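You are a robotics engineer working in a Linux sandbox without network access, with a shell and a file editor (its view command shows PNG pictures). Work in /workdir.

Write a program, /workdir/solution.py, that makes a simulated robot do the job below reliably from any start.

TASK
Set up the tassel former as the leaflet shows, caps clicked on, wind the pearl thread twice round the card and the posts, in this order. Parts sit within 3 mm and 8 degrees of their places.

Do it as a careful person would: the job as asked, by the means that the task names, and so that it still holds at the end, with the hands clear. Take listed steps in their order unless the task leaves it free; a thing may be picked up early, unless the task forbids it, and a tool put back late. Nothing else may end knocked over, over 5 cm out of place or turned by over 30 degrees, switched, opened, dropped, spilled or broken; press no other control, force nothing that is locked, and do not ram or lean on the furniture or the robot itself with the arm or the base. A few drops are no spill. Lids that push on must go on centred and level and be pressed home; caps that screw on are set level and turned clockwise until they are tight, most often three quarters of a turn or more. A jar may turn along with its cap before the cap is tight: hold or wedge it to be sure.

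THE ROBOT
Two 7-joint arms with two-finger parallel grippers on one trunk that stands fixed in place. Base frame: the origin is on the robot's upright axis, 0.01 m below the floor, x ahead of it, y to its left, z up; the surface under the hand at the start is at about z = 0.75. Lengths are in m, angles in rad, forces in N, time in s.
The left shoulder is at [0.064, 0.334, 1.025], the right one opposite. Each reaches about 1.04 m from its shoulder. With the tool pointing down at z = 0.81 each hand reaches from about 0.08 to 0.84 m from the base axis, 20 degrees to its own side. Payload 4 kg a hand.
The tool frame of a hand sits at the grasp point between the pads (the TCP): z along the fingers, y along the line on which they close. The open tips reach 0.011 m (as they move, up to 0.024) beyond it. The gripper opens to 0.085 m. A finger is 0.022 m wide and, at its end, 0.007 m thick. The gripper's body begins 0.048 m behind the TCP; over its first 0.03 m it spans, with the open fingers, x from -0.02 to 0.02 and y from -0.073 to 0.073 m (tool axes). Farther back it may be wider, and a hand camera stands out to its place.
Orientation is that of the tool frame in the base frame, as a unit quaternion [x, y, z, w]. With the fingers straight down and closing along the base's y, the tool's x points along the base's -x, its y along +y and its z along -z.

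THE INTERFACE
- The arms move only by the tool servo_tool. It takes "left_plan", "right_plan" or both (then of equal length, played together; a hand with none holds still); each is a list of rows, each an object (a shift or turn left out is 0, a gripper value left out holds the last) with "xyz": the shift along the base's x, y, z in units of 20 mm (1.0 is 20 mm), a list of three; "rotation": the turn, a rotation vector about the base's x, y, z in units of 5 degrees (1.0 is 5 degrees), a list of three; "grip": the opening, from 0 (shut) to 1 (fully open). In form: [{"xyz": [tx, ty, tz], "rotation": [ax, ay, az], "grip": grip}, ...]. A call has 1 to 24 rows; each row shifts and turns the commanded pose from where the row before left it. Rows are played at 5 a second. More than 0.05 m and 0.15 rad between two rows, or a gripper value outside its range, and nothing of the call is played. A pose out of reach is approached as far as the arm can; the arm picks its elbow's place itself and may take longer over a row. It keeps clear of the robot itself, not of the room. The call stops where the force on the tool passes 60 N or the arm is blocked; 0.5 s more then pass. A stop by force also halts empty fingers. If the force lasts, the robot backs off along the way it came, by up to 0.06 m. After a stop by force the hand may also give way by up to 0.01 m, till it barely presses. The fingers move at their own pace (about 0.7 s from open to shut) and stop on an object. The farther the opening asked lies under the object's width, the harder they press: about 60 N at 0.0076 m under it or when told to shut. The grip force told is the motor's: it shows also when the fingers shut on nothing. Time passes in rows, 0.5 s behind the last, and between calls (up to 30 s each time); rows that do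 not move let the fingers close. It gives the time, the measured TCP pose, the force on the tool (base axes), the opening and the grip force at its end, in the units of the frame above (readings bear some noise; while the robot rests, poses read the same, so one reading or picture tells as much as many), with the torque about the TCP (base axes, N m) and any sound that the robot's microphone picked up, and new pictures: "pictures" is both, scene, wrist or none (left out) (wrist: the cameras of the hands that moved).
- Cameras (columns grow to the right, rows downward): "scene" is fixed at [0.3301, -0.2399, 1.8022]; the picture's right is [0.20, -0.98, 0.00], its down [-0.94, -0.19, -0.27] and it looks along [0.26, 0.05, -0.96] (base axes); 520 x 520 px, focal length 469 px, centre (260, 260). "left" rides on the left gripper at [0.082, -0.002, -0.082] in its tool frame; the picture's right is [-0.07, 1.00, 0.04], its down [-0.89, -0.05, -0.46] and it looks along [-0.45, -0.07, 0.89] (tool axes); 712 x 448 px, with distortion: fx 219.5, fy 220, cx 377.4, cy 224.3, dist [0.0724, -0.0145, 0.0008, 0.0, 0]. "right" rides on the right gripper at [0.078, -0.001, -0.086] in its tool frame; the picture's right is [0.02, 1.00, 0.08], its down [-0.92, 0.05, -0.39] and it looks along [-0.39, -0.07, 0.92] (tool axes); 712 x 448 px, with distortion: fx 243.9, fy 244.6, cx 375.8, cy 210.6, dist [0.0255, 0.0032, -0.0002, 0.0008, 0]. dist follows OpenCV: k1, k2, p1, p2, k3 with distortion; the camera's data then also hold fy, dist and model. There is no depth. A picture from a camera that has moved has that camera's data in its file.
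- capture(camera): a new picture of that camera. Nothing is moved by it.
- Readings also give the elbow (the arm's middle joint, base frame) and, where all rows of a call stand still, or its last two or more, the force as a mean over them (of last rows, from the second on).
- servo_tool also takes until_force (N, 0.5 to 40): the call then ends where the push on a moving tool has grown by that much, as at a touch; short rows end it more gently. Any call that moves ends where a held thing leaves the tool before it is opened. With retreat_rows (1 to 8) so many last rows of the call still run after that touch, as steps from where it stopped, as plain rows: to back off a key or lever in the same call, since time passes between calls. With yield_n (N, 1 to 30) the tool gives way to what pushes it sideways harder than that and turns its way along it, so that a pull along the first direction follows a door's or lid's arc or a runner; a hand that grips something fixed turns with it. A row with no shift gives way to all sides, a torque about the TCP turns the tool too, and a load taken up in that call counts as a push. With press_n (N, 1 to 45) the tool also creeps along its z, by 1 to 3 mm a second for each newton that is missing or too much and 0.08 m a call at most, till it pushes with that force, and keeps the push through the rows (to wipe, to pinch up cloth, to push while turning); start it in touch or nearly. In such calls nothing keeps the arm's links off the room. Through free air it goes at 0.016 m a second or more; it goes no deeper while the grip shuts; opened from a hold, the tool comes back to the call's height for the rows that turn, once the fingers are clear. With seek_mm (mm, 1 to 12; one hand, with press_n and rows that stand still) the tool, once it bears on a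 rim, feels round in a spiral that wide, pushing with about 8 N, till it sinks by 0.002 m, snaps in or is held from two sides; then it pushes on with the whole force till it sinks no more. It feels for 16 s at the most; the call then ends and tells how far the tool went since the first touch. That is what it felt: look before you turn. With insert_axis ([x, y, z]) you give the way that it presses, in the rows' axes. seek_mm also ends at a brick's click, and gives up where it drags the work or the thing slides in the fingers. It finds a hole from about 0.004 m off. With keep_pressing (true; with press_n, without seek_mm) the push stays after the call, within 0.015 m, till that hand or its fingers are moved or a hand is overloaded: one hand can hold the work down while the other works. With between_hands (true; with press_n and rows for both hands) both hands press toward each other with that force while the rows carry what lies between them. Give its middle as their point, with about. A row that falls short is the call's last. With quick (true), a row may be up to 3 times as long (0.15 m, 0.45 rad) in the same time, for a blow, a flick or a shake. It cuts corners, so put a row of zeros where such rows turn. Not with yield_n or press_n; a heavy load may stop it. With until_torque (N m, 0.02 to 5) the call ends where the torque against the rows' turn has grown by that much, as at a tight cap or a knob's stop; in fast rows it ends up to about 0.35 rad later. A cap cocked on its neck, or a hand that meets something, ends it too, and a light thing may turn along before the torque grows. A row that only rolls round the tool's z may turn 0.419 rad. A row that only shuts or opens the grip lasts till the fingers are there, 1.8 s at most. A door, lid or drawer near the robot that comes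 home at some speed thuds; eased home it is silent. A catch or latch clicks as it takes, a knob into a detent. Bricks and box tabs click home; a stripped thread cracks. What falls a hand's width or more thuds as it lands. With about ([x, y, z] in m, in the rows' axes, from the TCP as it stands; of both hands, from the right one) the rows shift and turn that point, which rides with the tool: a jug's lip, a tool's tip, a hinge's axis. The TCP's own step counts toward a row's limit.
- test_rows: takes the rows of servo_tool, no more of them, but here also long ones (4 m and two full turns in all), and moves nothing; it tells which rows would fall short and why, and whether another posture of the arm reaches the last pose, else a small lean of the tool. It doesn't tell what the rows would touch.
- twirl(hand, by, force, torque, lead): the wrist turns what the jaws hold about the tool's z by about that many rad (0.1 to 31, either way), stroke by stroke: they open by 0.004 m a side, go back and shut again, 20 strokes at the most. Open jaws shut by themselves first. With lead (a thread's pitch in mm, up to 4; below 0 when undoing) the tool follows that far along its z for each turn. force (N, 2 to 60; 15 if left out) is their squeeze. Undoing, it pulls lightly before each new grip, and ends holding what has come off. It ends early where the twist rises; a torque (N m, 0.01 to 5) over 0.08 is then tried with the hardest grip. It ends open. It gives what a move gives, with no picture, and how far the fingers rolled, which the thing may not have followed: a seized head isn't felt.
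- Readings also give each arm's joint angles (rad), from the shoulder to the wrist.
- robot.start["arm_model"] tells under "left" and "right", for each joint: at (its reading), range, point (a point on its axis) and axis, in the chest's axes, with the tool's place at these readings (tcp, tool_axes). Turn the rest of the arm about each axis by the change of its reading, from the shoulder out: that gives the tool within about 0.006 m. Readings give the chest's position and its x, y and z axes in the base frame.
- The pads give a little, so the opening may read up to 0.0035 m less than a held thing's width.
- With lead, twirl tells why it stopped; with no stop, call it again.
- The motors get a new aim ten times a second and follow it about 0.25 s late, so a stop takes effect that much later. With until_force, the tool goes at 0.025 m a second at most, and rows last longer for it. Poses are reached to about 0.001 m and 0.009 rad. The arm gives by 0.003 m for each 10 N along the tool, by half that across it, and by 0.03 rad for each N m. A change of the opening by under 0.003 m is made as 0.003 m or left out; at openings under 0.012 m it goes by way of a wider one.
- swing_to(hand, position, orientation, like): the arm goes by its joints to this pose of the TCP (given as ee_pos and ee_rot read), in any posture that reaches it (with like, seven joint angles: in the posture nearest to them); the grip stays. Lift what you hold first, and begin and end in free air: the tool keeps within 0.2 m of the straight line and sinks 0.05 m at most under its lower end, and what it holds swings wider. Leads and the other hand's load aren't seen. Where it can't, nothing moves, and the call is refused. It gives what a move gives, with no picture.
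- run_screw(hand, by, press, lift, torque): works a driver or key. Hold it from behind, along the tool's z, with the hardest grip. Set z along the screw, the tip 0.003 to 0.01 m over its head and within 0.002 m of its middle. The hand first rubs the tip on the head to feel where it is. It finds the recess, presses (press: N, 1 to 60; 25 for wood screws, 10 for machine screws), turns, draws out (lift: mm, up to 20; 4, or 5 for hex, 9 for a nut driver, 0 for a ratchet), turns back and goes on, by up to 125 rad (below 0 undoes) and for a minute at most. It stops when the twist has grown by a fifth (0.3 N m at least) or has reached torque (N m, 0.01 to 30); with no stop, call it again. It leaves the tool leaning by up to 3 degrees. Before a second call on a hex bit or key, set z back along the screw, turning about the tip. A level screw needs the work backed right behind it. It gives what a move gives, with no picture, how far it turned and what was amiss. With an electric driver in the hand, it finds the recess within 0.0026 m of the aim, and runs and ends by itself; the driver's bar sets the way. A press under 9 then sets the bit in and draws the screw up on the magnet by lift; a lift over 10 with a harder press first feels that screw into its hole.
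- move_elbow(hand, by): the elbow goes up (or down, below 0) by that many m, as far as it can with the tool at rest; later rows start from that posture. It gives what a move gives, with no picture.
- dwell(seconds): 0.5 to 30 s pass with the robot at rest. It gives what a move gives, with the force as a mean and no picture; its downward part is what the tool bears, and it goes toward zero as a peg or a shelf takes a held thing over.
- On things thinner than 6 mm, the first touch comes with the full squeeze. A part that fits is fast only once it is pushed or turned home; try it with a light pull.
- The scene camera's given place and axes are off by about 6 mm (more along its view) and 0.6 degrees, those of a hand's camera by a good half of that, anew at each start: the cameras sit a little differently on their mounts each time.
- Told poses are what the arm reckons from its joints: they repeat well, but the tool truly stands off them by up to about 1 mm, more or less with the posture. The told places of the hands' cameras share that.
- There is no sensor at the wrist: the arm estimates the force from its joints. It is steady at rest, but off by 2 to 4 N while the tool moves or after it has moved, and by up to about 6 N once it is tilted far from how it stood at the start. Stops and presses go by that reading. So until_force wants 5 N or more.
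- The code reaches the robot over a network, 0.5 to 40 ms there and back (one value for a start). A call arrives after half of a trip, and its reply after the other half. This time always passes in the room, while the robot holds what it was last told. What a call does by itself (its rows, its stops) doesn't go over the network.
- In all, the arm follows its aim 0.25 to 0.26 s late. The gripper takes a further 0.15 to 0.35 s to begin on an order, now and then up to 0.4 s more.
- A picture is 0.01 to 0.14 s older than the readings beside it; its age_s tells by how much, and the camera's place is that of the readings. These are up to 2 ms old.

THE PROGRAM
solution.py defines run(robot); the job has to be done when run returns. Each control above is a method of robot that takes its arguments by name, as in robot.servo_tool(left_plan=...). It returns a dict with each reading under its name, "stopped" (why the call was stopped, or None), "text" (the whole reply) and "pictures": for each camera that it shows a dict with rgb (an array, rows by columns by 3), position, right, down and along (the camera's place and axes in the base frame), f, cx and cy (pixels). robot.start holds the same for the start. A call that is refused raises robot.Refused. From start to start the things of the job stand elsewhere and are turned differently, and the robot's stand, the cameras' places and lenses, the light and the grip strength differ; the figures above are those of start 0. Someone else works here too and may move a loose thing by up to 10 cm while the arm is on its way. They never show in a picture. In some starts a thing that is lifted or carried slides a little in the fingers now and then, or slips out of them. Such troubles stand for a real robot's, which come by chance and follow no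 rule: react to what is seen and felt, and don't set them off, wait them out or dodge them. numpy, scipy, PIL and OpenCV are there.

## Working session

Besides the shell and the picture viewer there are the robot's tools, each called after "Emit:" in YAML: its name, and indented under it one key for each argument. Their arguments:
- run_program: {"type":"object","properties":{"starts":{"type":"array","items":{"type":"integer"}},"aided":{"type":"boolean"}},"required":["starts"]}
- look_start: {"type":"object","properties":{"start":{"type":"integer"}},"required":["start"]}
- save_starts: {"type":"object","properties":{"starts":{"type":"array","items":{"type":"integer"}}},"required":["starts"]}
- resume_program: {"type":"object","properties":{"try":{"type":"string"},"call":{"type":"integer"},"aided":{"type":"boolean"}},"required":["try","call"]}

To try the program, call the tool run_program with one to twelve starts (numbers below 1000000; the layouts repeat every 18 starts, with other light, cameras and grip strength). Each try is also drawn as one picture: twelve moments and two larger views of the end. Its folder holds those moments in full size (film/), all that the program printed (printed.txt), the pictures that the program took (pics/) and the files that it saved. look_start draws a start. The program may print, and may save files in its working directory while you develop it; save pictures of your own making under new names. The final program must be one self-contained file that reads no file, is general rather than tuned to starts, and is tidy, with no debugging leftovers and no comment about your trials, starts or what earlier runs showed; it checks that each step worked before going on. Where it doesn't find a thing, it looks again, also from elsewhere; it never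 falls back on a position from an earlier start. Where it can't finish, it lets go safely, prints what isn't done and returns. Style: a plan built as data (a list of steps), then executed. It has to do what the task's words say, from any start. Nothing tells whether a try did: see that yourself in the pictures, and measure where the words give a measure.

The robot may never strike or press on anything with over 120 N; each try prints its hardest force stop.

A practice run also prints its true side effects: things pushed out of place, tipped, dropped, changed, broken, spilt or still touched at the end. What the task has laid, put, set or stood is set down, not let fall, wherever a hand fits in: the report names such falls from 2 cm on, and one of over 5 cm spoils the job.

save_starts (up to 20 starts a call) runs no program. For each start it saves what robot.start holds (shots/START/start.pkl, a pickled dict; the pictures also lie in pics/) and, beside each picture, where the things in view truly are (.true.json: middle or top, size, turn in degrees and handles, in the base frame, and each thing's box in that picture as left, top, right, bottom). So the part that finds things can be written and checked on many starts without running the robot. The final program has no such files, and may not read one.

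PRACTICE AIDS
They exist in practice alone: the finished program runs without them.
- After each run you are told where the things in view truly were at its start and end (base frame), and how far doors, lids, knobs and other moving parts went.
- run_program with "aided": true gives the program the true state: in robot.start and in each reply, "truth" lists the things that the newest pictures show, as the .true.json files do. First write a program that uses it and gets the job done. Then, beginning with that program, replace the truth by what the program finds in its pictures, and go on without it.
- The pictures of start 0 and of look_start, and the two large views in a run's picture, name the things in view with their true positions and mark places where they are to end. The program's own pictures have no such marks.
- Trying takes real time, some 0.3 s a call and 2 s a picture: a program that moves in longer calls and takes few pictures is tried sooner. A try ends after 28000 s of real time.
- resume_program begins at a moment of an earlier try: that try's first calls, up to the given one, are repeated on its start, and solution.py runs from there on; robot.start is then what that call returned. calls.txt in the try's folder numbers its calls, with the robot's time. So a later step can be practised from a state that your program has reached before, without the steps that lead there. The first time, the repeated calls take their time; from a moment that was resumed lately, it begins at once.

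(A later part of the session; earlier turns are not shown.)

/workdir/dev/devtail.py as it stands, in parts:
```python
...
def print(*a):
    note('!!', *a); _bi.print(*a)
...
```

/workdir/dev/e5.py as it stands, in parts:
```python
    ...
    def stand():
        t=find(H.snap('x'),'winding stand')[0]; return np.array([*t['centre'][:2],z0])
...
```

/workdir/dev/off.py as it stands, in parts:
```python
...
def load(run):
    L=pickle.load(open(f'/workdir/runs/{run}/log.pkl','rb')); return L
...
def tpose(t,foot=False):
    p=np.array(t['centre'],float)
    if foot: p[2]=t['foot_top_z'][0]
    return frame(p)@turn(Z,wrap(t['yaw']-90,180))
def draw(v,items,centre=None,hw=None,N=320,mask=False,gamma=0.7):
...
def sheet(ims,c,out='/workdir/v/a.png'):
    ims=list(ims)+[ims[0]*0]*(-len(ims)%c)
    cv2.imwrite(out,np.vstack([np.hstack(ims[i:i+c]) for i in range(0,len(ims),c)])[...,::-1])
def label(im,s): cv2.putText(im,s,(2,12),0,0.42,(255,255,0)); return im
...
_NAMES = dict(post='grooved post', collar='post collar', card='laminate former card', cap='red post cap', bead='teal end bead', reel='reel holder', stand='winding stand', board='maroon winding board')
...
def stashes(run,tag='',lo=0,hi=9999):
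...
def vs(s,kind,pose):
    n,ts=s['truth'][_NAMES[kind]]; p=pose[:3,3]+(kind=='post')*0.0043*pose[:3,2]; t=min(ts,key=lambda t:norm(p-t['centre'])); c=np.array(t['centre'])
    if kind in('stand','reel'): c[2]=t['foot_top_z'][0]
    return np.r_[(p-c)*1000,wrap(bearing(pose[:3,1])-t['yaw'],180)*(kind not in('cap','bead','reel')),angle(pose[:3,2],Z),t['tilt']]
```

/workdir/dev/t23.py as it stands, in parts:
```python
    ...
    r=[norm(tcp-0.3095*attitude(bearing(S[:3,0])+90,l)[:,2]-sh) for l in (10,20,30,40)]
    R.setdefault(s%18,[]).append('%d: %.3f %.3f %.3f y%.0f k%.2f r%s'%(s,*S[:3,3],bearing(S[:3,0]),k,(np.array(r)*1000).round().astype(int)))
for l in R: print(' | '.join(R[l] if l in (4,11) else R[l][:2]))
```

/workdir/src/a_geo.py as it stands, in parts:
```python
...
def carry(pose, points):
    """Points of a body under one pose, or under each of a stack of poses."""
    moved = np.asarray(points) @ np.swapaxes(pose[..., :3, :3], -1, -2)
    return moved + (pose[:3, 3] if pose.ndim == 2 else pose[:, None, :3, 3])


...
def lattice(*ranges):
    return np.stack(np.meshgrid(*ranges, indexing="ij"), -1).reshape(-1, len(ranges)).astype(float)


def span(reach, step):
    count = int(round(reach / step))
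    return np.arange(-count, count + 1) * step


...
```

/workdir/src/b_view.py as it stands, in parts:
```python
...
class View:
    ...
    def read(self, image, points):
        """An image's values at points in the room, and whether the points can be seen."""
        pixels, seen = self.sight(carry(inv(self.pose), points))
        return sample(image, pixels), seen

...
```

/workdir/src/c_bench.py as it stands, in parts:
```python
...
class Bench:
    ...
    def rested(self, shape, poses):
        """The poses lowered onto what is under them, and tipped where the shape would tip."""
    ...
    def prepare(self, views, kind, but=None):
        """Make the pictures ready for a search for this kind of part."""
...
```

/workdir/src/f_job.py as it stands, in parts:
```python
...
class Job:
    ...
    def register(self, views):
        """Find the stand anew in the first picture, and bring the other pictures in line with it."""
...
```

Emit:
run_program:
  starts: [3,4,5,9,10,11,12,13,15,16,17,18]
  aided: true

```text
start 3: the program ran to its end; ended at 689 s after 276 calls; force stops 0; side effects: none; picture: runs/013_start3/film.png
truly, at the start (base frame, m): grooved post middle [0.669, -0.257, 0.801], turned 85.0 degrees; post collar middle [0.499, 0.167, 0.739], turned 23.0 degrees; grooved post middle [0.684, -0.296, 0.801], turned 92.0 degrees; post collar middle [0.515, -0.059, 0.749], turned 172.0 degrees; laminate former card middle [0.613, -0.268, 0.781], turned -88.0 degrees; red post cap middle [0.629, -0.348, 0.742], turned -136.0 degrees; red post cap middle [0.538, -0.332, 0.751], turned 15.0 degrees; pearl thread middle [0.703, 0.317, 0.737]; card top [0.613, -0.091, 0.817], turned 94.0 degrees; winding stand middle [0.615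, -0.119, 0.76], turned -86.0 degrees; maroon winding board middle [0.609, -0.108, 0.747], turned -88.0 degrees; teal end bead middle [0.62, 0.386, 0.743], turned 115.0 degrees; reel holder middle [0.812, 0.24, 0.756], turned -92.0 degrees; pink kurti middle [0.65, -0.64, 0.765], its own corners (two of the hem, then the upper outer ends) [[0.642, -0.561, 0.735], [0.653, -0.632, 0.735], [0.554, -0.693, 0.734], [0.725, -0.582, 0.734]], the middle of its top edge [0.631, -0.724, 0.738], 20% lying open
truly, at the end (base frame, m): grooved post middle [0.618, -0.147, 0.816], turned 94.0 degrees; post collar middle [0.614, -0.091, 0.783], turned -86.0 degrees; grooved post middle [0.614, -0.091, 0.816], turned 94.0 degrees; post collar middle [0.618, -0.147, 0.783], turned 94.0 degrees; laminate former card middle [0.615, -0.119, 0.827], turned -86.0 degrees; red post cap middle [0.614, -0.091, 0.875], turned 10.0 degrees; red post cap middle [0.618, -0.147, 0.875], turned 66.0 degrees; pearl thread middle [0.665, -0.025, 0.766]; card top [0.613, -0.091, 0.817], turned 94.0 degrees; pink kurti middle [0.65, -0.64, 0.765], its own corners (two of the hem, then the upper outer ends) [[0.642, -0.561, 0.735], [0.653, -0.632, 0.735], [0.554, -0.693, 0.734], [0.725, -0.582, 0.734]], the middle of its top edge [0.631, -0.724, 0.738], 20% lying open; teal end bead middle [0.547, -0.21, 0.751], turned -162.0 degrees; reel holder middle [0.812, 0.24, 0.756], turned -92.0 degrees; winding stand middle [0.616, -0.119, 0.76], turned -86.0 degrees
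The former is set up and the thread is wound twice round it.

start 4: the program ran to its end; ended at 638 s after 263 calls; force stops 0; side effects: none; picture: runs/013_start4/film.png
truly, at the start (base frame, m): grooved post middle [0.78, -0.223, 0.81], turned 94.0 degrees; post collar middle [0.668, 0.103, 0.756], turned 102.0 degrees; grooved post middle [0.763, -0.299, 0.81], turned 77.0 degrees; post collar middle [0.619, -0.188, 0.756], turned -172.0 degrees; laminate former card middle [0.711, -0.261, 0.79], turned -86.0 degrees; red post cap middle [0.568, -0.143, 0.749], turned -53.0 degrees; red post cap middle [0.638, -0.115, 0.759], turned -67.0 degrees; pearl thread middle [0.779, 0.268, 0.744]; card top [0.707, -0.051, 0.827], turned 108.0 degrees; teal end bead middle [0.671, 0.353, 0.75], turned 85.0 degrees; maroon winding board middle [0.701, -0.096, 0.754], turned -86.0 degrees; winding stand middle [0.716, -0.079, 0.768], turned -72.0 degrees
truly, at the end (base frame, m): grooved post middle [0.725, -0.105, 0.825], turned 108.0 degrees; post collar middle [0.725, -0.106, 0.792], turned 108.0 degrees; grooved post middle [0.708, -0.051, 0.825], turned 108.0 degrees; post collar middle [0.708, -0.051, 0.792], turned 108.0 degrees; laminate former card middle [0.716, -0.078, 0.837], turned -72.0 degrees; red post cap middle [0.708, -0.051, 0.886], turned -17.0 degrees; red post cap middle [0.725, -0.105, 0.886], turned -58.0 degrees; pearl thread middle [0.768, 0.017, 0.776]; card top [0.707, -0.05, 0.827], turned 108.0 degrees; pink kurti middle [0.761, -0.626, 0.772], its own corners (two of the hem, then the upper outer ends) [[0.751, -0.548, 0.742], [0.765, -0.619, 0.742], [0.667, -0.683, 0.741], [0.834, -0.566, 0.741]],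 the middle of its top edge [0.745, -0.712, 0.745], 20% lying open; teal end bead middle [0.65, -0.166, 0.759], turned 175.0 degrees
The former is set up and the thread is wound twice round it.

start 5: the program ran to its end; ended at 887 s after 381 calls; force stops 0; side effects: fm cap1 on the floor; picture: runs/013_start5/film.png
truly, at the start (base frame, m): grooved post middle [0.721, -0.301, 0.814], turned 102.0 degrees; post collar middle [0.572, 0.047, 0.759], turned 112.0 degrees; grooved post middle [0.685, -0.402, 0.814], turned 84.0 degrees; post collar middle [0.586, -0.015, 0.761], turned -67.0 degrees; laminate former card middle [0.642, -0.354, 0.794], turned -97.0 degrees; red post cap middle [0.528, -0.463, 0.754], turned 84.0 degrees; red post cap middle [0.546, -0.073, 0.754], turned 60.0 degrees; pearl thread middle [0.913, 0.178, 0.748]; card top [0.688, -0.172, 0.831], turned 73.0 degrees; winding stand middle [0.679, -0.2, 0.772], turned -107.0 degrees; maroon winding board middle [0.665, -0.191, 0.759], turned -97.0 degrees
truly, at the end (base frame, m): grooved post middle [0.671, -0.228, 0.83], turned 73.0 degrees; post collar middle [0.671, -0.228, 0.796], turned 73.0 degrees; grooved post middle [0.688, -0.172, 0.83], turned 73.0 degrees; post collar middle [0.688, -0.172, 0.796], turned -107.0 degrees; laminate former card middle [0.68, -0.199, 0.841], turned -106.0 degrees; red post cap middle [0.671, -0.228, 0.89], turned 162.0 degrees; red post cap middle [-0.007, -0.46, 0.016], turned 2.0 degrees; pearl thread middle [0.913, 0.178, 0.748]; card top [0.688, -0.172, 0.831], turned 73.0 degrees; pink kurti middle [0.622, -0.722, 0.777], its own corners (two of the hem, then the upper outer ends) [[0.627, -0.643, 0.746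], [0.627, -0.716, 0.746], [0.519, -0.76, 0.746], [0.705, -0.677, 0.746]], the middle of its top edge [0.59, -0.803, 0.75], 20% lying open; winding stand middle [0.679, -0.2, 0.772], turned -107.0 degrees; maroon winding board middle [0.665, -0.19, 0.759], turned -97.0 degrees; teal end bead middle [0.833, 0.348, 0.754], turned 64.0 degrees
collar on the right post: the collar slipped out of the fingers
collar on the left post: the collar slipped out of the fingers
cap clicked on the left post: the cap slipped out of the fingers
cap clicked on the left post: the cap is not where it was
cap clicked on the left post: the cap is not where it was
cap clicked on the left post: the fingers cannot get at the cap
cap clicked on the left post: the fingers cannot get at the cap
cap clicked on the left post: the fingers cannot get at the cap
Not done: cap clicked on the left post; thread wound twice round

start 9: the program ran to its end; ended at 888 s after 362 calls; force stops 0; side effects: none; picture: runs/013_start9/film.png
truly, at the start (base frame, m): grooved post middle [0.699, -0.367, 0.803], turned 92.0 degrees; post collar middle [0.573, 0.049, 0.74], turned 78.0 degrees; grooved post middle [0.701, -0.431, 0.803], turned 92.0 degrees; post collar middle [0.493, -0.194, 0.746], turned 8.0 degrees; laminate former card middle [0.628, -0.401, 0.783], turned -88.0 degrees; red post cap middle [0.561, -0.488, 0.743], turned 156.0 degrees; red post cap middle [0.498, -0.331, 0.743], turned -2.0 degrees; pearl thread middle [0.682, 0.109, 0.739]; card top [0.614, -0.217, 0.82], turned 102.0 degrees; pink kurti middle [0.661, -0.769, 0.766], its own corners (two of the hem, then the upper outer ends) [[0.654, -0.69, 0.736], [0.664, -0.762, 0.735], [0.564, -0.821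, 0.735], [0.736, -0.712, 0.735]], the middle of its top edge [0.64, -0.853, 0.739], 20% lying open; teal end bead middle [0.533, 0.159, 0.742], turned 145.0 degrees; winding stand middle [0.62, -0.245, 0.762], turned -78.0 degrees; maroon winding board middle [0.626, -0.237, 0.748], turned -88.0 degrees
truly, at the end (base frame, m): grooved post middle [0.626, -0.273, 0.819], turned 102.0 degrees; post collar middle [0.626, -0.273, 0.785], turned 102.0 degrees; grooved post middle [0.614, -0.217, 0.819], turned 102.0 degrees; post collar middle [0.615, -0.217, 0.785], turned -78.0 degrees; laminate former card middle [0.62, -0.245, 0.83], turned -78.0 degrees; red post cap middle [0.626, -0.272, 0.879], turned 160.0 degrees; red post cap middle [0.614, -0.217, 0.879], turned 31.0 degrees; pearl thread middle [0.663, -0.14, 0.77]; card top [0.614, -0.216, 0.82], turned 102.0 degrees; teal end bead middle [0.548, -0.324, 0.751], turned 134.0 degrees; winding stand middle [0.62, -0.245, 0.762], turned -78.0 degrees; maroon winding board middle [0.627, -0.236, 0.748], turned -88.0 degrees; pink kurti middle [0.661, -0.769, 0.766], its own corners (two of the hem, then the upper outer ends) [[0.654, -0.69, 0.736], [0.664, -0.762, 0.735], [0.564, -0.821, 0.735], [0.736, -0.712, 0.735]], the middle of its top edge [0.64, -0.853, 0.739], 20% lying open
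cap clicked on the right post: the fingers met something on their way to the cap
cap clicked on the right post: the fingers met something on their way to the cap
The former is set up and the thread is wound twice round it.

start 10: the program ran to its end; ended at 690 s after 279 calls; force stops 0; side effects: none; picture: runs/013_start10/film.png
truly, at the start (base frame, m): grooved post middle [0.674, -0.28, 0.818], turned 87.0 degrees; post collar middle [0.514, -0.087, 0.765], turned 91.0 degrees; grooved post middle [0.651, -0.337, 0.818], turned 85.0 degrees; post collar middle [0.532, -0.202, 0.765], turned 154.0 degrees; laminate former card middle [0.601, -0.309, 0.798], turned -93.0 degrees; red post cap middle [0.493, -0.262, 0.768], turned 125.0 degrees; red post cap middle [0.516, -0.411, 0.758], turned -171.0 degrees; pearl thread middle [0.733, 0.293, 0.755]; card top [0.624, -0.099, 0.835], turned 73.0 degrees; winding stand middle [0.615, -0.127, 0.777], turned -107.0 degrees; maroon winding board middle [0.613, -0.145, 0.763], turned -93.0 degrees; reel holder middle [0.811, 0.197, 0.772], turned -107.0 degrees; teal end bead middle [0.703, 0.358, 0.759], turned 114.0 degrees; former leaflet middle [0.87, -0.169, 0.882], turned -94.0 degrees
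truly, at the end (base frame, m): grooved post middle [0.624, -0.099, 0.833], turned 73.0 degrees; post collar middle [0.606, -0.154, 0.8], turned 73.0 degrees; grooved post middle [0.606, -0.154, 0.834], turned 73.0 degrees; post collar middle [0.624, -0.099, 0.8], turned 73.0 degrees; laminate former card middle [0.615, -0.126, 0.845], turned -108.0 degrees; red post cap middle [0.624, -0.099, 0.894], turned -141.0 degrees; red post cap middle [0.605, -0.153, 0.894], turned -130.0 degrees; pearl thread middle [0.64, -0.023, 0.787]; card top [0.624, -0.099, 0.835], turned 73.0 degrees; pink kurti middle [0.603, -0.678, 0.781], its own corners (two of the hem, then the upper outer ends) [[0.603, -0.599, 0.751], [0.607, -0.672, 0.751], [0.502, -0.722, 0.75], [0.683, -0.628, 0.75]], the middle of its top edge [0.575, -0.761, 0.754], 20% lying open; teal end bead middle [0.52, -0.182, 0.767], turned -20.0 degrees; maroon winding board middle [0.613, -0.145, 0.763], turned -93.0 degrees; winding stand middle [0.615, -0.127, 0.776], turned -107.0 degrees; reel holder middle [0.811, 0.197, 0.772], turned -107.0 degrees
The former is set up and the thread is wound twice round it.

start 11: the program ran to its end; ended at 713 s after 306 calls; force stops 0; side effects: none; picture: runs/013_start11/film.png
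truly, at the start (base frame, m): grooved post middle [0.755, -0.217, 0.799], turned 95.0 degrees; post collar middle [0.595, 0.005, 0.748], turned -7.0 degrees; grooved post middle [0.751, -0.302, 0.799], turned 89.0 degrees; post collar middle [0.55, -0.1, 0.738], turned 159.0 degrees; laminate former card middle [0.682, -0.27, 0.78], turned -91.0 degrees; red post cap middle [0.599, -0.303, 0.751], turned 81.0 degrees; red post cap middle [0.711, -0.399, 0.741], turned 48.0 degrees; pearl thread middle [0.745, 0.311, 0.738]; card top [0.701, -0.078, 0.816], turned 103.0 degrees
truly, at the end (base frame, m): grooved post middle [0.716, -0.132, 0.815], turned 103.0 degrees; post collar middle [0.715, -0.133, 0.782], turned -77.0 degrees; grooved post middle [0.702, -0.078, 0.815], turned 104.0 degrees; post collar middle [0.702, -0.078, 0.782], turned 103.0 degrees; laminate former card middle [0.709, -0.105, 0.826], turned -75.0 degrees; red post cap middle [0.717, -0.132, 0.873], turned 125.0 degrees; red post cap middle [0.702, -0.079, 0.873], turned 73.0 degrees; pearl thread middle [0.734, 0.021, 0.768]; card top [0.702, -0.078, 0.816], turned 103.0 degrees; pink kurti middle [0.695, -0.644, 0.764], its own corners (two of the hem, then the upper outer ends) [[0.693, -0.565, 0.734], [0.699, -0.637, 0.734], [0.596, -0.691, 0.734], [0.774, -0.591, 0.734]], the middle of its top edge [0.671, -0.728, 0.738], 20% lying open; teal end bead middle [0.692, -0.197, 0.75], turned 20.0 degrees
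The former is set up and the thread is wound twice round it.

start 12: the program ran to its end; ended at 678 s after 297 calls; force stops 0; side effects: none; picture: runs/013_start12/film.png
truly, at the start (base frame, m): grooved post middle [0.767, -0.305, 0.806], turned 84.0 degrees; post collar middle [0.663, 0.121, 0.743], turned -15.0 degrees; grooved post middle [0.761, -0.368, 0.806], turned 84.0 degrees; post collar middle [0.621, -0.155, 0.753], turned -46.0 degrees; laminate former card middle [0.692, -0.329, 0.786], turned -96.0 degrees; red post cap middle [0.751, -0.425, 0.746], turned 146.0 degrees; red post cap middle [0.629, -0.328, 0.756], turned -111.0 degrees; pearl thread middle [0.927, 0.275, 0.74]; card top [0.719, -0.158, 0.823], turned 86.0 degrees; winding stand middle [0.716, -0.187, 0.764], turned -94.0 degrees; maroon winding board middle [0.713, -0.166, 0.751], turned -96.0 degrees; pink kurti middle [0.677, -0.698, 0.769], its own corners (two of the hem, then the upper outer ends) [[0.68, -0.619, 0.738], [0.681, -0.691, 0.738], [0.574, -0.737, 0.738], [0.759, -0.651, 0.738]], the middle of its top edge [0.645, -0.779, 0.742], 20% lying open
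truly, at the end (base frame, m): grooved post middle [0.714, -0.216, 0.822], turned 86.0 degrees; post collar middle [0.719, -0.159, 0.788], turned -95.0 degrees; grooved post middle [0.719, -0.159, 0.822], turned 86.0 degrees; post collar middle [0.714, -0.216, 0.788], turned -95.0 degrees; laminate former card middle [0.716, -0.187, 0.833], turned -95.0 degrees; red post cap middle [0.719, -0.159, 0.882], turned 144.0 degrees; red post cap middle [0.714, -0.215, 0.882], turned -82.0 degrees; pearl thread middle [0.773, -0.092, 0.774]; card top [0.719, -0.158, 0.823], turned 86.0 degrees; teal end bead middle [0.617, -0.259, 0.755], turned -173.0 degrees; pink kurti middle [0.677, -0.698, 0.769], its own corners (two of the hem, then the upper outer ends) [[0.68, -0.619, 0.738], [0.681, -0.691, 0.738], [0.574, -0.737, 0.738], [0.759, -0.651, 0.738]], the middle of its top edge [0.645, -0.779, 0.742], 20% lying open; winding stand middle [0.717, -0.187, 0.764], turned -94.0 degrees
The former is set up and the thread is wound twice round it.

start 13: the program ran to its end; ended at 670 s after 292 calls; force stops 0; side effects: none; picture: runs/013_start13/film.png
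truly, at the start (base frame, m): grooved post middle [0.76, -0.289, 0.816], turned 92.0 degrees; post collar middle [0.549, -0.053, 0.758], turned 48.0 degrees; grooved post middle [0.738, -0.36, 0.816], turned 93.0 degrees; post collar middle [0.59, -0.201, 0.762], turned 51.0 degrees; laminate former card middle [0.69, -0.324, 0.796], turned -88.0 degrees; red post cap middle [0.663, -0.268, 0.765], turned -108.0 degrees; red post cap middle [0.562, -0.308, 0.756], turned -57.0 degrees; pearl thread middle [0.813, 0.227, 0.751]; card top [0.672, -0.117, 0.833], turned 99.0 degrees; winding stand middle [0.677, -0.146, 0.774], turned -81.0 degrees; teal end bead middle [0.663, 0.279, 0.756], turned 108.0 degrees; maroon winding board middle [0.688, -0.16, 0.76], turned -88.0 degrees
truly, at the end (base frame, m): grooved post middle [0.672, -0.118, 0.831], turned 99.0 degrees; post collar middle [0.672, -0.118, 0.798], turned -81.0 degrees; grooved post middle [0.682, -0.174, 0.831], turned 99.0 degrees; post collar middle [0.681, -0.175, 0.798], turned 99.0 degrees; laminate former card middle [0.677, -0.146, 0.842], turned -81.0 degrees; red post cap middle [0.682, -0.174, 0.891], turned 0.0 degrees; red post cap middle [0.672, -0.118, 0.891], turned -48.0 degrees; pearl thread middle [0.732, -0.057, 0.784]; card top [0.672, -0.117, 0.833], turned 99.0 degrees; teal end bead middle [0.594, -0.235, 0.765], turned -169.0 degrees; pink kurti middle [0.724, -0.692, 0.779], its own corners (two of the hem, then the upper outer ends) [[0.717, -0.613, 0.748], [0.727, -0.685, 0.748], [0.627, -0.744, 0.748], [0.799, -0.635, 0.748]], the middle of its top edge [0.703, -0.777, 0.752], 20% lying open; winding stand middle [0.677, -0.146, 0.774], turned -81.0 degrees; maroon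 winding board middle [0.688, -0.16, 0.76], turned -88.0 degrees
The former is set up and the thread is wound twice round it.

start 15: the program ran to its end; ended at 784 s after 284 calls; force stops 0; side effects: none; picture: runs/013_start15/film.png
truly, at the start (base frame, m): grooved post middle [0.707, -0.294, 0.797], turned 85.0 degrees; post collar middle [0.567, -0.184, 0.746], turned -21.0 degrees; grooved post middle [0.726, -0.365, 0.797], turned 83.0 degrees; post collar middle [0.596, -0.051, 0.746], turned 117.0 degrees; laminate former card middle [0.661, -0.328, 0.778], turned -97.0 degrees; red post cap middle [0.53, -0.336, 0.74], turned -169.0 degrees; red post cap middle [0.531, -0.266, 0.74], turned -168.0 degrees; pearl thread middle [0.78, 0.222, 0.736]; card top [0.701, -0.159, 0.814], turned 69.0 degrees; teal end bead middle [0.73, 0.334, 0.741], turned 78.0 degrees; pink kurti middle [0.64, -0.703, 0.763], its own corners (two of the hem, then the upper outer ends) [[0.645, -0.624, 0.733], [0.645, -0.697, 0.733], [0.537, -0.741, 0.732], [0.723, -0.657, 0.732]], the middle of its top edge [0.608, -0.784, 0.736], 20% lying open; maroon winding board middle [0.682, -0.171, 0.744], turned -97.0 degrees; winding stand middle [0.691, -0.185, 0.758], turned -111.0 degrees; reel holder middle [0.884, 0.125, 0.754], turned -102.0 degrees
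truly, at the end (base frame, m): grooved post middle [0.681, -0.211, 0.812], turned 70.0 degrees; post collar middle [0.567, -0.184, 0.746], turned -21.0 degrees; grooved post middle [0.701, -0.159, 0.812], turned 70.0 degrees; post collar middle [0.596, -0.051, 0.746], turned 117.0 degrees; laminate former card middle [0.661, -0.328, 0.778], turned -97.0 degrees; red post cap middle [0.53, -0.336, 0.74], turned -169.0 degrees; red post cap middle [0.531, -0.266, 0.74], turned -168.0 degrees; pearl thread middle [0.78, 0.222, 0.736]; card top [0.701, -0.159, 0.814], turned 69.0 degrees; teal end bead middle [0.73, 0.334, 0.741], turned 78.0 degrees; pink kurti middle [0.64, -0.703, 0.763], its own corners (two of the hem, then the upper outer ends) [[0.645, -0.624, 0.733], [0.645, -0.697, 0.733], [0.537, -0.741, 0.732], [0.723, -0.657, 0.732]], the middle of its top edge [0.608, -0.784, 0.736], 20% lying open; winding stand middle [0.691, -0.185, 0.758], turned -111.0 degrees; maroon winding board middle [0.682, -0.171, 0.744], turned -97.0 degrees
collar on the right post: no loose collar is to be seen
collar on the right post: no loose collar is to be seen
collar on the right post: no loose collar is to be seen
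collar on the right post: no loose collar is to be seen
collar on the right post: no loose collar is to be seen
collar on the right post: no loose collar is to be seen
Not done: collar on the right post; collar on the left post; card in the grooves; cap clicked on the right post; cap clicked on the left post; thread wound twice round

start 16: the program ran to its end; ended at 797 s after 330 calls; force stops 0; side effects: none; picture: runs/013_start16/film.png
truly, at the start (base frame, m): grooved post middle [0.688, -0.286, 0.805], turned 90.0 degrees; post collar middle [0.638, 0.111, 0.745], turned 19.0 degrees; grooved post middle [0.668, -0.36, 0.805], turned 99.0 degrees; post collar middle [0.573, -0.012, 0.755], turned -80.0 degrees; laminate former card middle [0.619, -0.317, 0.786], turned -90.0 degrees; red post cap middle [0.529, -0.19, 0.757], turned 109.0 degrees; red post cap middle [0.549, -0.08, 0.757], turned 136.0 degrees; pearl thread middle [0.75, 0.294, 0.743]; card top [0.633, -0.108, 0.822], turned 86.0 degrees; winding stand middle [0.631, -0.136, 0.766], turned -94.0 degrees; maroon winding board middle [0.623, -0.16, 0.753], turned -90.0 degrees; pink kurti middle [0.637, -0.698, 0.771], its own corners (two of the hem, then the upper outer ends) [[0.631, -0.619, 0.741], [0.64, -0.691, 0.741], [0.539, -0.748, 0.741], [0.713, -0.643, 0.741]], the middle of its top edge [0.614, -0.783, 0.745], 20% lying open
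truly, at the end (base frame, m): grooved post middle [0.63, -0.163, 0.82], turned 86.0 degrees; post collar middle [0.633, -0.108, 0.788], turned -95.0 degrees; grooved post middle [0.633, -0.108, 0.82], turned 86.0 degrees; post collar middle [0.629, -0.163, 0.788], turned -94.0 degrees; laminate former card middle [0.632, -0.135, 0.831], turned -92.0 degrees; red post cap middle [0.631, -0.162, 0.878], turned 144.0 degrees; red post cap middle [0.633, -0.108, 0.878], turned 178.0 degrees; pearl thread middle [0.705, -0.025, 0.775]; card top [0.633, -0.108, 0.822], turned 86.0 degrees; teal end bead middle [0.586, -0.221, 0.757], turned -46.0 degrees; pink kurti middle [0.637, -0.698, 0.771], its own corners (two of the hem, then the upper outer ends) [[0.631, -0.619, 0.741], [0.64, -0.691, 0.741], [0.539, -0.748, 0.741], [0.713, -0.643, 0.741]], the middle of its top edge [0.614, -0.783, 0.745], 20% lying open; maroon winding board middle [0.623, -0.16, 0.753], turned -90.0 degrees; winding stand middle [0.631, -0.136, 0.766], turned -94.0 degrees
collar on the left post: the collar is no longer under the hand
The former is set up and the thread is wound twice round it.

start 17: the program ran to its end; ended at 1188 s after 690 calls; force stops 0; side effects: none; picture: runs/013_start17/film.png
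truly, at the start (base frame, m): grooved post middle [0.773, -0.236, 0.801], turned 112.0 degrees; post collar middle [0.521, -0.017, 0.741], turned 61.0 degrees; grooved post middle [0.761, -0.316, 0.801], turned 96.0 degrees; post collar middle [0.539, -0.325, 0.741], turned -34.0 degrees; laminate former card middle [0.69, -0.294, 0.782], turned -84.0 degrees; red post cap middle [0.684, -0.417, 0.744], turned -123.0 degrees; red post cap middle [0.764, -0.382, 0.744], turned 176.0 degrees; pearl thread middle [0.777, 0.331, 0.739]; card top [0.661, -0.122, 0.817], turned 110.0 degrees; winding stand middle [0.67, -0.148, 0.761], turned -70.0 degrees; maroon winding board middle [0.677, -0.139, 0.748], turned -84.0 degrees
truly, at the end (base frame, m): grooved post middle [0.68, -0.173, 0.815], turned -70.0 degrees; post collar middle [0.521, -0.017, 0.741], turned 61.0 degrees; grooved post middle [0.661, -0.121, 0.815], turned 110.0 degrees; post collar middle [0.539, -0.325, 0.741], turned -34.0 degrees; laminate former card middle [0.691, -0.294, 0.782], turned -84.0 degrees; red post cap middle [0.684, -0.417, 0.744], turned -123.0 degrees; red post cap middle [0.764, -0.382, 0.744], turned 176.0 degrees; pearl thread middle [0.777, 0.331, 0.739]; card top [0.661, -0.121, 0.817], turned 110.0 degrees; pink kurti middle [0.715, -0.659, 0.767], its own corners (two of the hem, then the upper outer ends) [[0.706, -0.58, 0.737], [0.718, -0.652, 0.737], [0.62, -0.713, 0.737], [0.789, -0.6, 0.737]], the middle of its top edge [0.697, -0.744, 0.74], 20% lying open; teal end bead middle [0.748, 0.451, 0.745], turned 92.0 degrees; winding stand middle [0.671, -0.147, 0.761], turned -70.0 degrees
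right post in its socket: the post does not go into its place
right post in its socket: the post does not go into its place
right post in its socket: the post is not where it was
solution.py:479: RuntimeWarning: invalid value encountered in divide
  share = area * seen / area.sum(1, keepdims=True)
Not done: left post in its socket; collar on the right post; collar on the left post; card in the grooves; cap clicked on the right post; cap clicked on the left post; thread wound twice round

start 18: the program ran to its end; ended at 789 s after 321 calls; force stops 0; side effects: none; picture: runs/013_start18/film.png
truly, at the start (base frame, m): grooved post middle [0.647, -0.351, 0.815], turned 81.0 degrees; post collar middle [0.522, -0.25, 0.764], turned 148.0 degrees; grooved post middle [0.676, -0.426, 0.815], turned 94.0 degrees; post collar middle [0.496, -0.068, 0.764], turned -169.0 degrees; laminate former card middle [0.606, -0.401, 0.796], turned -86.0 degrees; red post cap middle [0.508, -0.389, 0.767], turned 145.0 degrees; red post cap middle [0.648, -0.517, 0.758], turned 19.0 degrees; pearl thread middle [0.758, 0.2, 0.753]; card top [0.619, -0.222, 0.831], turned 92.0 degrees; winding stand middle [0.62, -0.249, 0.776], turned -88.0 degrees; maroon winding board middle [0.598, -0.245, 0.763], turned -86.0 degrees
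truly, at the end (base frame, m): grooved post middle [0.621, -0.276, 0.83], turned 92.0 degrees; post collar middle [0.62, -0.222, 0.798], turned 92.0 degrees; grooved post middle [0.619, -0.222, 0.83], turned 92.0 degrees; post collar middle [0.621, -0.277, 0.798], turned 92.0 degrees; laminate former card middle [0.62, -0.249, 0.84], turned -88.0 degrees; red post cap middle [0.619, -0.223, 0.887], turned 146.0 degrees; red post cap middle [0.62, -0.276, 0.887], turned 87.0 degrees; pearl thread middle [0.674, -0.123, 0.781]; card top [0.619, -0.222, 0.831], turned 92.0 degrees; teal end bead middle [0.597, -0.328, 0.766], turned 14.0 degrees; winding stand middle [0.62, -0.249, 0.776], turned -88.0 degrees; maroon winding board middle [0.598, -0.245, 0.763], turned -86.0 degrees; pink kurti middle [0.605, -0.777, 0.781], its own corners (two of the hem, then the upper outer ends) [[0.605, -0.698, 0.751], [0.609, -0.77, 0.751], [0.504, -0.821, 0.751], [0.685, -0.727, 0.751]], the middle of its top edge [0.577, -0.86, 0.755], 20% lying open; former leaflet middle [0.853, -0.283, 0.882], turned -93.0 degrees
collar on the right post: the collar slipped out of the fingers
The former is set up and the thread is wound twice round it.
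```

```bash
cd /workdir/dev; grep -E "survey|stand <|hunt" ../runs/013_start15/log.txt | head -12 | cut -c1-140; echo; sed -n '/== right post/,$p' ../runs/013_start17/log.txt | grep -v -E "lower \[[^0]|lower \[0 [^0]|register" | head -48 | cut -c1-140; echo; sed -n '/== cap clicked on the left/,$p' ../runs/013_start5/log.txt | grep -v -E "register|SEATED" | head -24 | cut -c1-140
```

```text
#23 stand <0.8 0.2 -1.1 y0 t0/0> scale 0.94 [-0.87 -4.6 -3.7]
#23 survey post [0.93 0.73 0.67 0.52 0.30] <0.5 0.2 0.8 y-1 t0/0>
#23 survey post [0.73 0.52 0.30 0.22 0.21] <0.2 0.1 0.6 y0 t0/0>
#23 survey cap [1.08 1.08 0.91 0.90] <0.5 0.5 -0.5 y0 t3/0>
#23 survey cap [1.08 0.90] <0.7 0.3 -0.3 y0 t3/0>
#23 survey collar [0.16 0.17 0.10 0.14 0.13] None
#23 survey collar [0.16 0.17 0.10 0.14 0.13] None
#36 survey bead [1.12 1.00] <0.1 0.9 -0.1 y-0 t88/0>
#99 hunt collar [0.26 0.16 0.22 0.20 0.19 0.19] None
#109 hunt collar [0.31 0.28 0.24 0.26 0.26 0.25] None
#132 hunt collar [0.25 0.20 0.17 0.22 0.19 0.18] None
#142 hunt collar [0.27 0.29 0.27 0.26 0.26 0.24] None

#36 == right post in its socket
#40 inspect post [0.94] <0.1 -0.4 0.6 y-1 t0/0>
#40  plan True right 0.04 [5.4 30.0 0.04] 29.8 30.1 0
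#42  over <0.0 -0.4 0.6 y0 t0/0> [0.46]
#44  gap 16.8 16.1 [-0.15 -0.81 0.23]
#48 watch [-0.09 0.16 0.27] [-39.7 49.9 0.03] 0.51
#49  held [-0.38 -0.05 0.62] [-0.04 -0.21 0.02] <0.8 -0.4 0.4 y-0 t0/0> [0.49 0.52]
#52  held [-0.42 -0.20 0.94] [0.00 0.83 0.09] <-0.2 0.5 -0.9 y0 t0/0> [0.43 0.56]
#54  lower [0 0] 6 left 19.3 entry 17.9 [0.40 0.21] [1.00 -0.80 0.30]
#58  held [-1.18 0.15 0.53] [0.18 -0.81 -0.32] <0.1 0.1 -2.3 y0 t1/2> [0.49 0.57]
#60  lower [0 0] 6 left 18.5 entry 17.9 [0.78 0.39] [-0.20 -2.0 0.50]
#76  held [0.06 0.15 -1.04] [-0.14 -1.45 0.01] <0.1 -0.1 -1.6 y0 t2/2> [0.45 0.57]
#78  lower [0 0] 6 left 19.1 entry 17.9 [0.43 -0.30] [0.50 -1.10 1.10]
#122 !! right post in its socket: the post does not go into its place
#125  lower [0 0] 6 left 10.4 entry 18.0 [1.00 0.11] [-0.30 -1.70 -0.40]
#126  lower [0 0] 10 left 9.7 entry 18.0 [0.40 -0.39] [-0.20 -1.10 -0.90]
#127  lower [0 0] 15 left -2.5 entry 18.0 [-1.30 0.11] [0.10 -0.60 0.40]
#136  SEATED post <-95.9 64.3 20.4 y-2 t1/0> [-0.77 -0.86 7.7] [-0.34]
#140 inspect post [0.98] <0.0 -0.4 0.4 y-1 t0/0>
#140  plan True right 0.05 [20.8 30.0 -0.04] 30.0 30.1 0
#142  over <0.2 -0.1 0.4 y-0 t0/0> [0.47]
#144  gap 16.8 16.1 [0.04 -0.62 -0.49]
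#148 watch [-0.09 0.16 0.27] [-39.7 49.8 -0.00] 0.51
#149  held [-0.28 0.01 -0.09] [-0.23 0.25 0.05] <0.8 -0.3 1.0 y-1 t1/1> [0.53 0.56]
#152  held [-0.36 0.24 1.33] [0.15 0.29 0.14] <1.0 -0.3 -0.4 y-1 t0/0> [0.40 0.59]
#154  lower [0 0] 6 left 19.4 entry 17.9 [0.59 0.31] [0.20 -0.60 1.00]
#158  held [0.24 -0.21 -1.01] [0.08 -0.89 0.15] <0.8 -0.5 0.1 y-1 t1/1> [0.45 0.57]
#160  lower [0 0] 6 left 20.2 entry 17.9 [0.67 0.09] [-0.40 -1.30 0.70]
#176  held [-0.91 -0.26 -0.85] [0.00 -1.05 0.14] <0.1 0.3 -0.2 y-1 t1/1> [0.46 0.60]
#178  lower [0 0] 6 left 20.4 entry 17.9 [0.67 0.71] [-0.80 0.00 -0.10]
#191  SEATED post <-0.8 -0.1 2.6 y-1 t0/0> [1.26 -2.4 3.8] [0.94]
#191  plan True right -0.13 [20.0 30.0 -0.09] 29.8 30.1 0
#193  over <-0.8 -0.3 2.6 y0 t0/0> [0.30]
#195  gap 16.8 16.1 [-0.33 0.00 1.28]
#199 watch [-0.09 0.16 0.27] [-39.7 49.8 -0.28] 0.51
#200  held [-0.55 0.10 2.8] [-0.27 0.33 -0.11] <0.1 -0.5 -1.2 y0 t1/1> [0.51 0.58]
#203  held [-0.52 0.04 0.18] [-0.03 0.25 0.13] <0.1 0.1 -0.8 y0 t0/1> [0.53 0.60]
#205  lower [0 0] 6 left 19.2 entry 17.9 [0.07 0.74] [1.80 -1.90 0.00]
#209  held [-0.59 -0.05 0.90] [0.01 -0.44 0.34] <0.7 -0.4 -2.2 y0 t0/1> [0.41 0.61]
#211  lower [0 0] 6 left 17.8 entry 17.9 [0.93 0.15] [1.20 -2.0 -1.10]
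#227  held [0.09 0.01 -0.56] [-0.46 -0.76 0.03] <0.1 0.3 -1.7 y0 t1/2> [0.44 0.59]
#229  lower [0 0] 6 left 18.1 entry 17.9 [-0.02 0.36] [1.00 -1.80 0.80]
#273 !! right post in its socket: the post does not go into its place
#276  lower [0 0] 6 left 12.8 entry 18.0 [0.65 0.35] [-0.40 -2.5 0.40]
#277  lower [0 0] 10 left 12.2 entry 18.0 [0.35 -0.55] [0.20 -1.90 -0.20]
#278  lower [0 0] 15 left 4.9 entry 18.0 [0.85 0.65] [1.30 -2.2 10.1]
#291  SEATED post <-85.7 -35.4 57.2 y41 t1/100> [-0.73 -1.68 -0.66] [-0.36]
#295 inspect post [-0.06] <-74.3 -45.4 43.7 y-11 t1/100>

#238 == cap clicked on the left post
#245 inspect cap [0.96 0.93 0.82 0.84 0.79] <-0.5 0.5 -0.7 y0 t5/0>
#245  plan True right 1.36 [-1.35 30.0 -4.5] 28.8 37.6 0
#247  over <-0.8 0.6 -0.7 y0 t5/0> [0.76]
#249  gap 23.1 23.6 [-0.12 -0.36 0.03]
#251    heard/stop thud stopped in row 10 (right hand): the held thing left the tool
#251 !! cap clicked on the left post: the cap slipped out of the fingers
#252    heard/stop thud None
#261 hunt cap [] None
#277 hunt cap [0.45 0.42 0.37 0.44 0.41 0.41] <-42.3 -406.8 -133.8 y0 t90/0>
#283 inspect cap [0.17 0.19 0.11 0.12 0.09] <-40.3 -410.5 -136.8 y-0 t2/0>
#283  search [0.47 0.53 0.37 0.47 0.47] <-66.4 -424.8 -136.1 y-0 t159/0>
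#289 inspect cap [0.29 0.31 0.25 0.30 0.17] <-67.0 -427.1 -135.0 y-0 t3/0>
#289  search [0.42 0.36 0.32 0.41 0.35] <-85.4 -452.4 -134.5 y-0 t90/0>
#295 inspect cap [0.28 0.26 0.25 0.27 0.24] <-96.2 -449.4 -135.8 y-0 t2/0>
#295  search [0.32 0.29 0.31 0.36 0.34] None
#295 !! cap clicked on the left post: the cap is not where it was
#307 hunt cap [0.39 0.32 0.33 0.45 0.34 0.31] <-155.0 -529.6 -134.2 y-0 t90/0>
#314 inspect cap [0.35 0.32 0.36 0.36 0.38] <-155.5 -530.8 -134.7 y-0 t4/0>
#314  search [0.33 0.32 0.33 0.31 0.31] None
#314 !! cap clicked on the left post: the cap is not where it was
#327 hunt cap [0.36 0.34 0.37 0.41 0.37 0.35] <-154.4 -531.3 -135.6 y-0 t1/0>
#334 inspect cap [0.38 0.38 0.42 0.34 0.31] <-155.8 -530.8 -135.1 y-0 t2/0>
#334  search [0.35 0.33 0.31 0.33 0.30] None
```

```bash
cd /workdir/dev && grep -E "register|stand <" ../runs/013_start17/log.txt | head -5; grep -E "SEATED" ../runs/013_start17/log.txt | tail -7; grep -h "register" ../runs/013_start{3,4,9,10,11,12,13,15,16,18}/log.txt | sed 's/.*<//; s/y.*>//' | tr -d '[]' | awk '{if ($1*$1+$2*$2>2) print}' | wc -l
cat > t27.py <<'EOF'
from off import *
ims=[]
for s,job,V,part in list(stashes('013_17','held post'))[:1]+list(stashes('013_17','seated post'))[-1:]:
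    b=job.bench; job.register(V); print(vs(s,'stand',b.stand),b.scale)
    for v in V: ims.append(label(draw(v,[(b.shapes['stand'],b.stand)],b.stand[:3,3],.1,350),f'{v.n}'))
for s,job,V,part in stashes('013_15','survey'):
    b=job.bench; b.prepare(V,'collar'); print(V[0].camera.white,V[0].camera.felt)
    for v in V[1:3]:
        ims.append(draw(v,[],np.array([.58,-.12,.75]),.13,350)); r=v.rgb; v.rgb=np.repeat((v.match[...,None]+1)*127,3,2); ims.append(draw(v,[],np.array([.58,-.12,.75]),.13,350)); v.rgb=r
sheet(ims,4)
EOF
python3 t27.py
```

```text
#22 stand <1.0 -0.9 -0.1 y0 t0/0> scale 0.90 [0.23 -2.3 5.5]
#49  register <1.1 2.2 -0.1 y1 t0/0> [0.56 0.68]
#52  register <1.1 2.2 -0.0 y1 t0/0> [0.56 0.73]
#58  register <0.9 2.2 0.0 y1 t0/0> [0.56 0.73]
#76  register <1.3 2.1 -0.0 y0 t0/0> [0.57 0.74]
#460  SEATED post <-0.8 0.3 -2.3 y0 t0/0> [1.24 -2.3 -0.83] [0.86]
#516  SEATED post <-0.1 0.2 1.7 y0 t0/0> [1.61 -0.57 3.4] [0.98]
#547  SEATED post <0.2 -0.4 1.7 y0 t0/0> [0.15 1.53 3.4] [0.97]
#608  SEATED post <0.2 -0.4 1.5 y1 t0/0> [-0.13 1.52 3.3] [0.98]
#638  SEATED post <0.3 -0.4 1.7 y1 t0/0> [0.07 1.64 3.5] [0.98]
#661  SEATED post <0.1 -0.6 1.7 y1 t0/0> [-0.13 1.64 3.6] [0.97]
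#689  SEATED post <0.3 -0.4 1.5 y1 t0/0> [-0.07 1.57 3.3] [0.97]
25
[ 2.53 -1.41 -0.62  0.52  0.    0.  ] 0.8963840435064108
[-0.22 -0.99 -0.73  0.57  0.    0.  ] 0.8963840435064108
[5.2  0.1  0.09] [ 0.38 -0.07]
```

View /workdir/v/a.png

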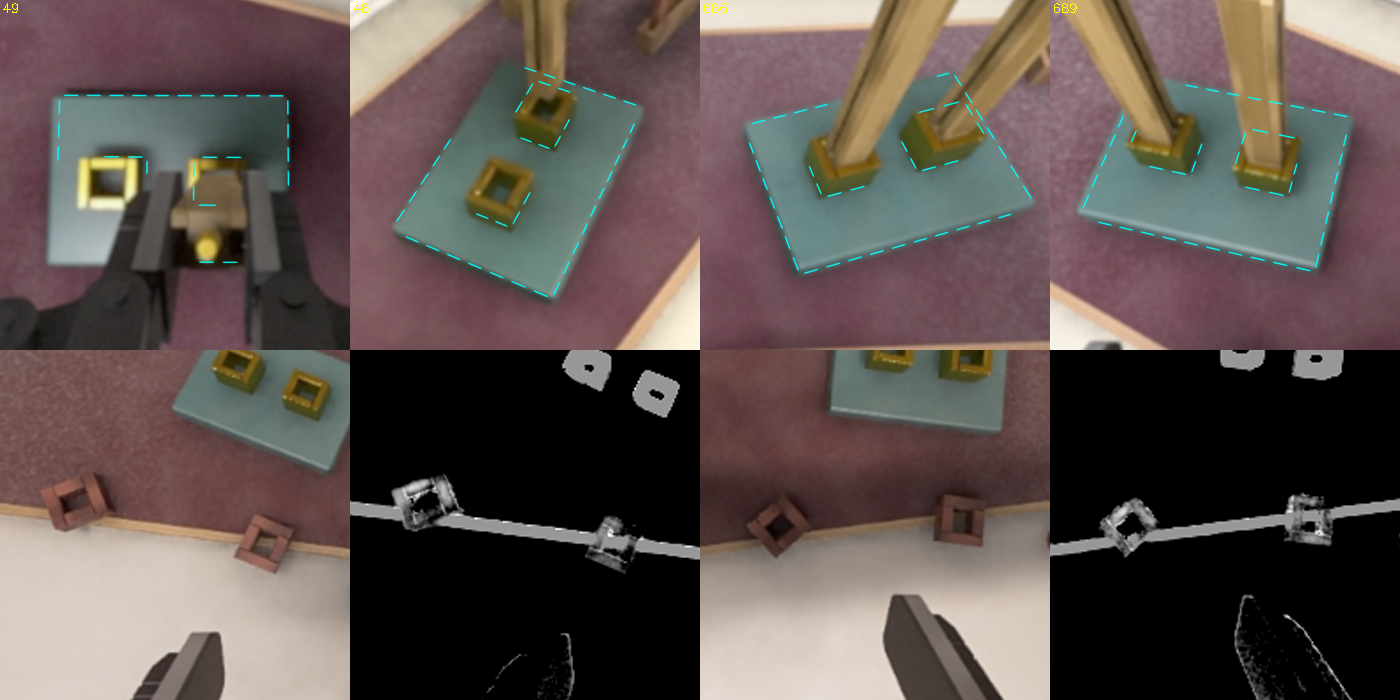

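```bash
cd /workdir/dev && cat > slips.py <<'EOF'
import sys,pickle,glob,re,numpy as np
for d in sorted(glob.glob('/workdir/runs/%s_start*'%sys.argv[1])):
    R=pickle.load(open(d+'/rec.pkl','rb')); L=open(d+'/log.txt').read()
    for m in re.finditer(r'#(\d+) !! .*the (\w+) slipped',L):
        n=int(m[1]); name,kw,r=R[n]; h='left' if 'left_plan' in kw else 'right'
        g=max(i for i in range(n) if R[i][0]=='servo_tool' and 'xyz' not in R[i][1].get(h+'_plan',[{'xyz':0}])[0]); q=R[g][2]
        print(d[-11:],n,m[2],'calls since grip',n-g,'t %.1f'%(r['clock']-q['clock']),'shift',((np.array(r[h+'_ee_pos'])-q[h+'_ee_pos'])*1000).round(),'force',q[h+'_grasp_force'],R[n-1][2].get(h+'_grasp_force'),'gap',q[h+'_finger_gap'],r[h+'_finger_gap'],str(r['stopped'])[11:18])
EOF
python3 slips.py '01[0-3]'
cat > t28.py <<'EOF'
from off import *
from off import _NAMES
seen=set()
for d in sorted(glob.glob('/workdir/runs/01[1-9]_start*')):
    run=d.split('/')[-1].replace('start','')
    if run[4:] in seen: continue
    seen.add(run[4:])
    for s,job,V,part in stashes(run,'survey'):
        b=job.bench; k=s['truth'][_NAMES['board']][1][0]['size'][0]/.48; o=[]
        def tone(P):
            T=[v.read(v.tone,P) for v in V]; return np.concatenate([t[m] for t,m in T])-V[0].camera.white
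        for t in s['truth'][_NAMES['collar']][1]:
            T=b.rested(b.shapes['collar'],tpose(t)[None])[0]; o.append(tone(carry(T,np.array([[13*np.cos(a),13*np.sin(a),6] for a in np.arange(4)*np.pi/2]+[[12*i,12*j,6] for i in(-1,1) for j in(-1,1)])*b.k)))
        f=tone(carry(b.board,lattice(span(100,10),[-100,110,140,170,200],[0])*b.k)); o=np.concatenate(o); mad=lambda x:1.48*np.median(np.abs(x-np.median(x,0)),0)
        print(run,'%.3f %.3f'%(b.scale,k),'felt',np.median(f,0),mad(f),'collar-felt',np.median(o,0)-np.median(f,0),mad(o))
EOF
python3 t28.py
```

```text
/010_start0 73 post calls since grip 2 t 4.4 shift [-34. 122. 143.] force 22.7 22.3 gap 0.0167 0.0123 row 12 
/012_start0 69 post calls since grip 2 t 3.6 shift [ 21. 145.  43.] force 23.3 23.1 gap 0.0167 0.0123 row 9 (
/012_start0 231 cap calls since grip 1 t 1.5 shift [-0.  1. 29.] force 16.2 16.2 gap 0.0211 0.018 row 4 (
/012_start5 68 post calls since grip 2 t 4.2 shift [ 81. 115.  42.] force 17.6 20.6 gap 0.0177 0.0125 row 8 (
/012_start7 102 collar calls since grip 3 t 6.5 shift [  1.  -8. 235.] force 18.2 18.0 gap 0.0348 0.0304 row 13 
013_start18 98 collar calls since grip 2 t 2.9 shift [-0.  1. 95.] force 23.5 23.3 gap 0.0344 0.0312 row 4 (
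/013_start5 93 collar calls since grip 2 t 3.4 shift [  0.  -0. 149.] force 16.7 16.7 gap 0.0364 0.0325 row 7 (
/013_start5 143 collar calls since grip 2 t 3.3 shift [  0.  -1. 145.] force 18.0 18.0 gap 0.0364 0.032 row 6 (
/013_start5 251 cap calls since grip 2 t 4.2 shift [ 11.  -7. 172.] force 17.0 16.8 gap 0.0231 0.02 row 10 
011_2 0.944 0.942 felt [-1.21  0.39 -0.12] [0.2  0.08 0.02] collar-felt [ 0.19 -0.04  0.43] [0.28 0.1  0.21]
011_8 0.991 0.990 felt [-1.01  0.58 -0.24] [0.2  0.12 0.05] collar-felt [ 0.29 -0.07  0.39] [0.19 0.05 0.08]
012_0 0.926 0.927 felt [-1.13  0.45 -0.16] [0.26 0.1  0.03] collar-felt [ 0.29 -0.15  0.39] [0.25 0.08 0.15]
012_1 0.953 0.952 felt [-1.22  0.37 -0.05] [0.24 0.09 0.02] collar-felt [ 0.58 -0.18  0.22] [0.21 0.06 0.09]
012_14 0.946 0.946 felt [-1.26  0.48 -0.25] [0.19 0.09 0.03] collar-felt [ 0.14 -0.11  0.68] [0.22 0.07 0.18]
012_3 0.955 0.956 felt [-1.06  0.47 -0.18] [0.15 0.09 0.04] collar-felt [ 0.1  -0.13  0.26] [0.23 0.08 0.08]
012_4 0.983 0.983 felt [-1.08  0.39 -0.2 ] [0.18 0.09 0.04] collar-felt [ 0.16 -0.04  0.46] [0.29 0.09 0.13]
012_5 0.984 0.983 felt [-1.32  0.45 -0.24] [0.22 0.12 0.04] collar-felt [ 0.32 -0.11  0.52] [0.27 0.04 0.11]
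012_6 0.957 0.956 felt [-1.16  0.37 -0.19] [0.14 0.07 0.03] collar-felt [ 0.06 -0.02  0.48] [0.3  0.08 0.17]
012_7 0.935 0.935 felt [-1.28  0.36 -0.08] [0.24 0.09 0.02] collar-felt [ 0.24 -0.02  0.46] [0.28 0.05 0.09]
013_10 0.976 0.975 felt [-1.42  0.49 -0.13] [0.2  0.09 0.03] collar-felt [ 0.44 -0.14  0.14] [0.38 0.13 0.08]
013_11 0.947 0.948 felt [-0.99  0.43 -0.14] [0.24 0.09 0.02] collar-felt [ 0.19 -0.16  0.18] [0.28 0.14 0.1 ]
013_12 0.982 0.981 felt [-1.14  0.41 -0.16] [0.18 0.09 0.02] collar-felt [-0.05  0.04  0.34] [0.17 0.08 0.13]
013_13 0.975 0.977 felt [-1.01  0.45 -0.17] [0.22 0.11 0.02] collar-felt [ 0.14 -0.18  0.22] [0.44 0.09 0.07]
013_15 0.941 0.938 felt [-1.08  0.38 -0.07] [0.17 0.06 0.01] collar-felt [ 0.29 -0.01  0.09] [0.36 0.09 0.06]
013_16 0.931 0.931 felt [-1.3   0.32 -0.09] [0.22 0.06 0.02] collar-felt [0.19 0.06 0.35] [0.18 0.05 0.08]
013_17 0.896 0.925 felt [-0.99  0.37 -0.22] [0.2  0.08 0.03] collar-felt [-0.06 -0.11  0.42] [0.38 0.12 0.19]
013_18 0.929 0.927 felt [-1.    0.44 -0.26] [0.24 0.08 0.04] collar-felt [ 0.3  -0.14  0.36] [0.36 0.09 0.14]
013_9 0.981 0.981 felt [-1.08  0.41 -0.15] [0.21 0.08 0.02] collar-felt [0.35 0.01 0.31] [0.24 0.12 0.17]
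```

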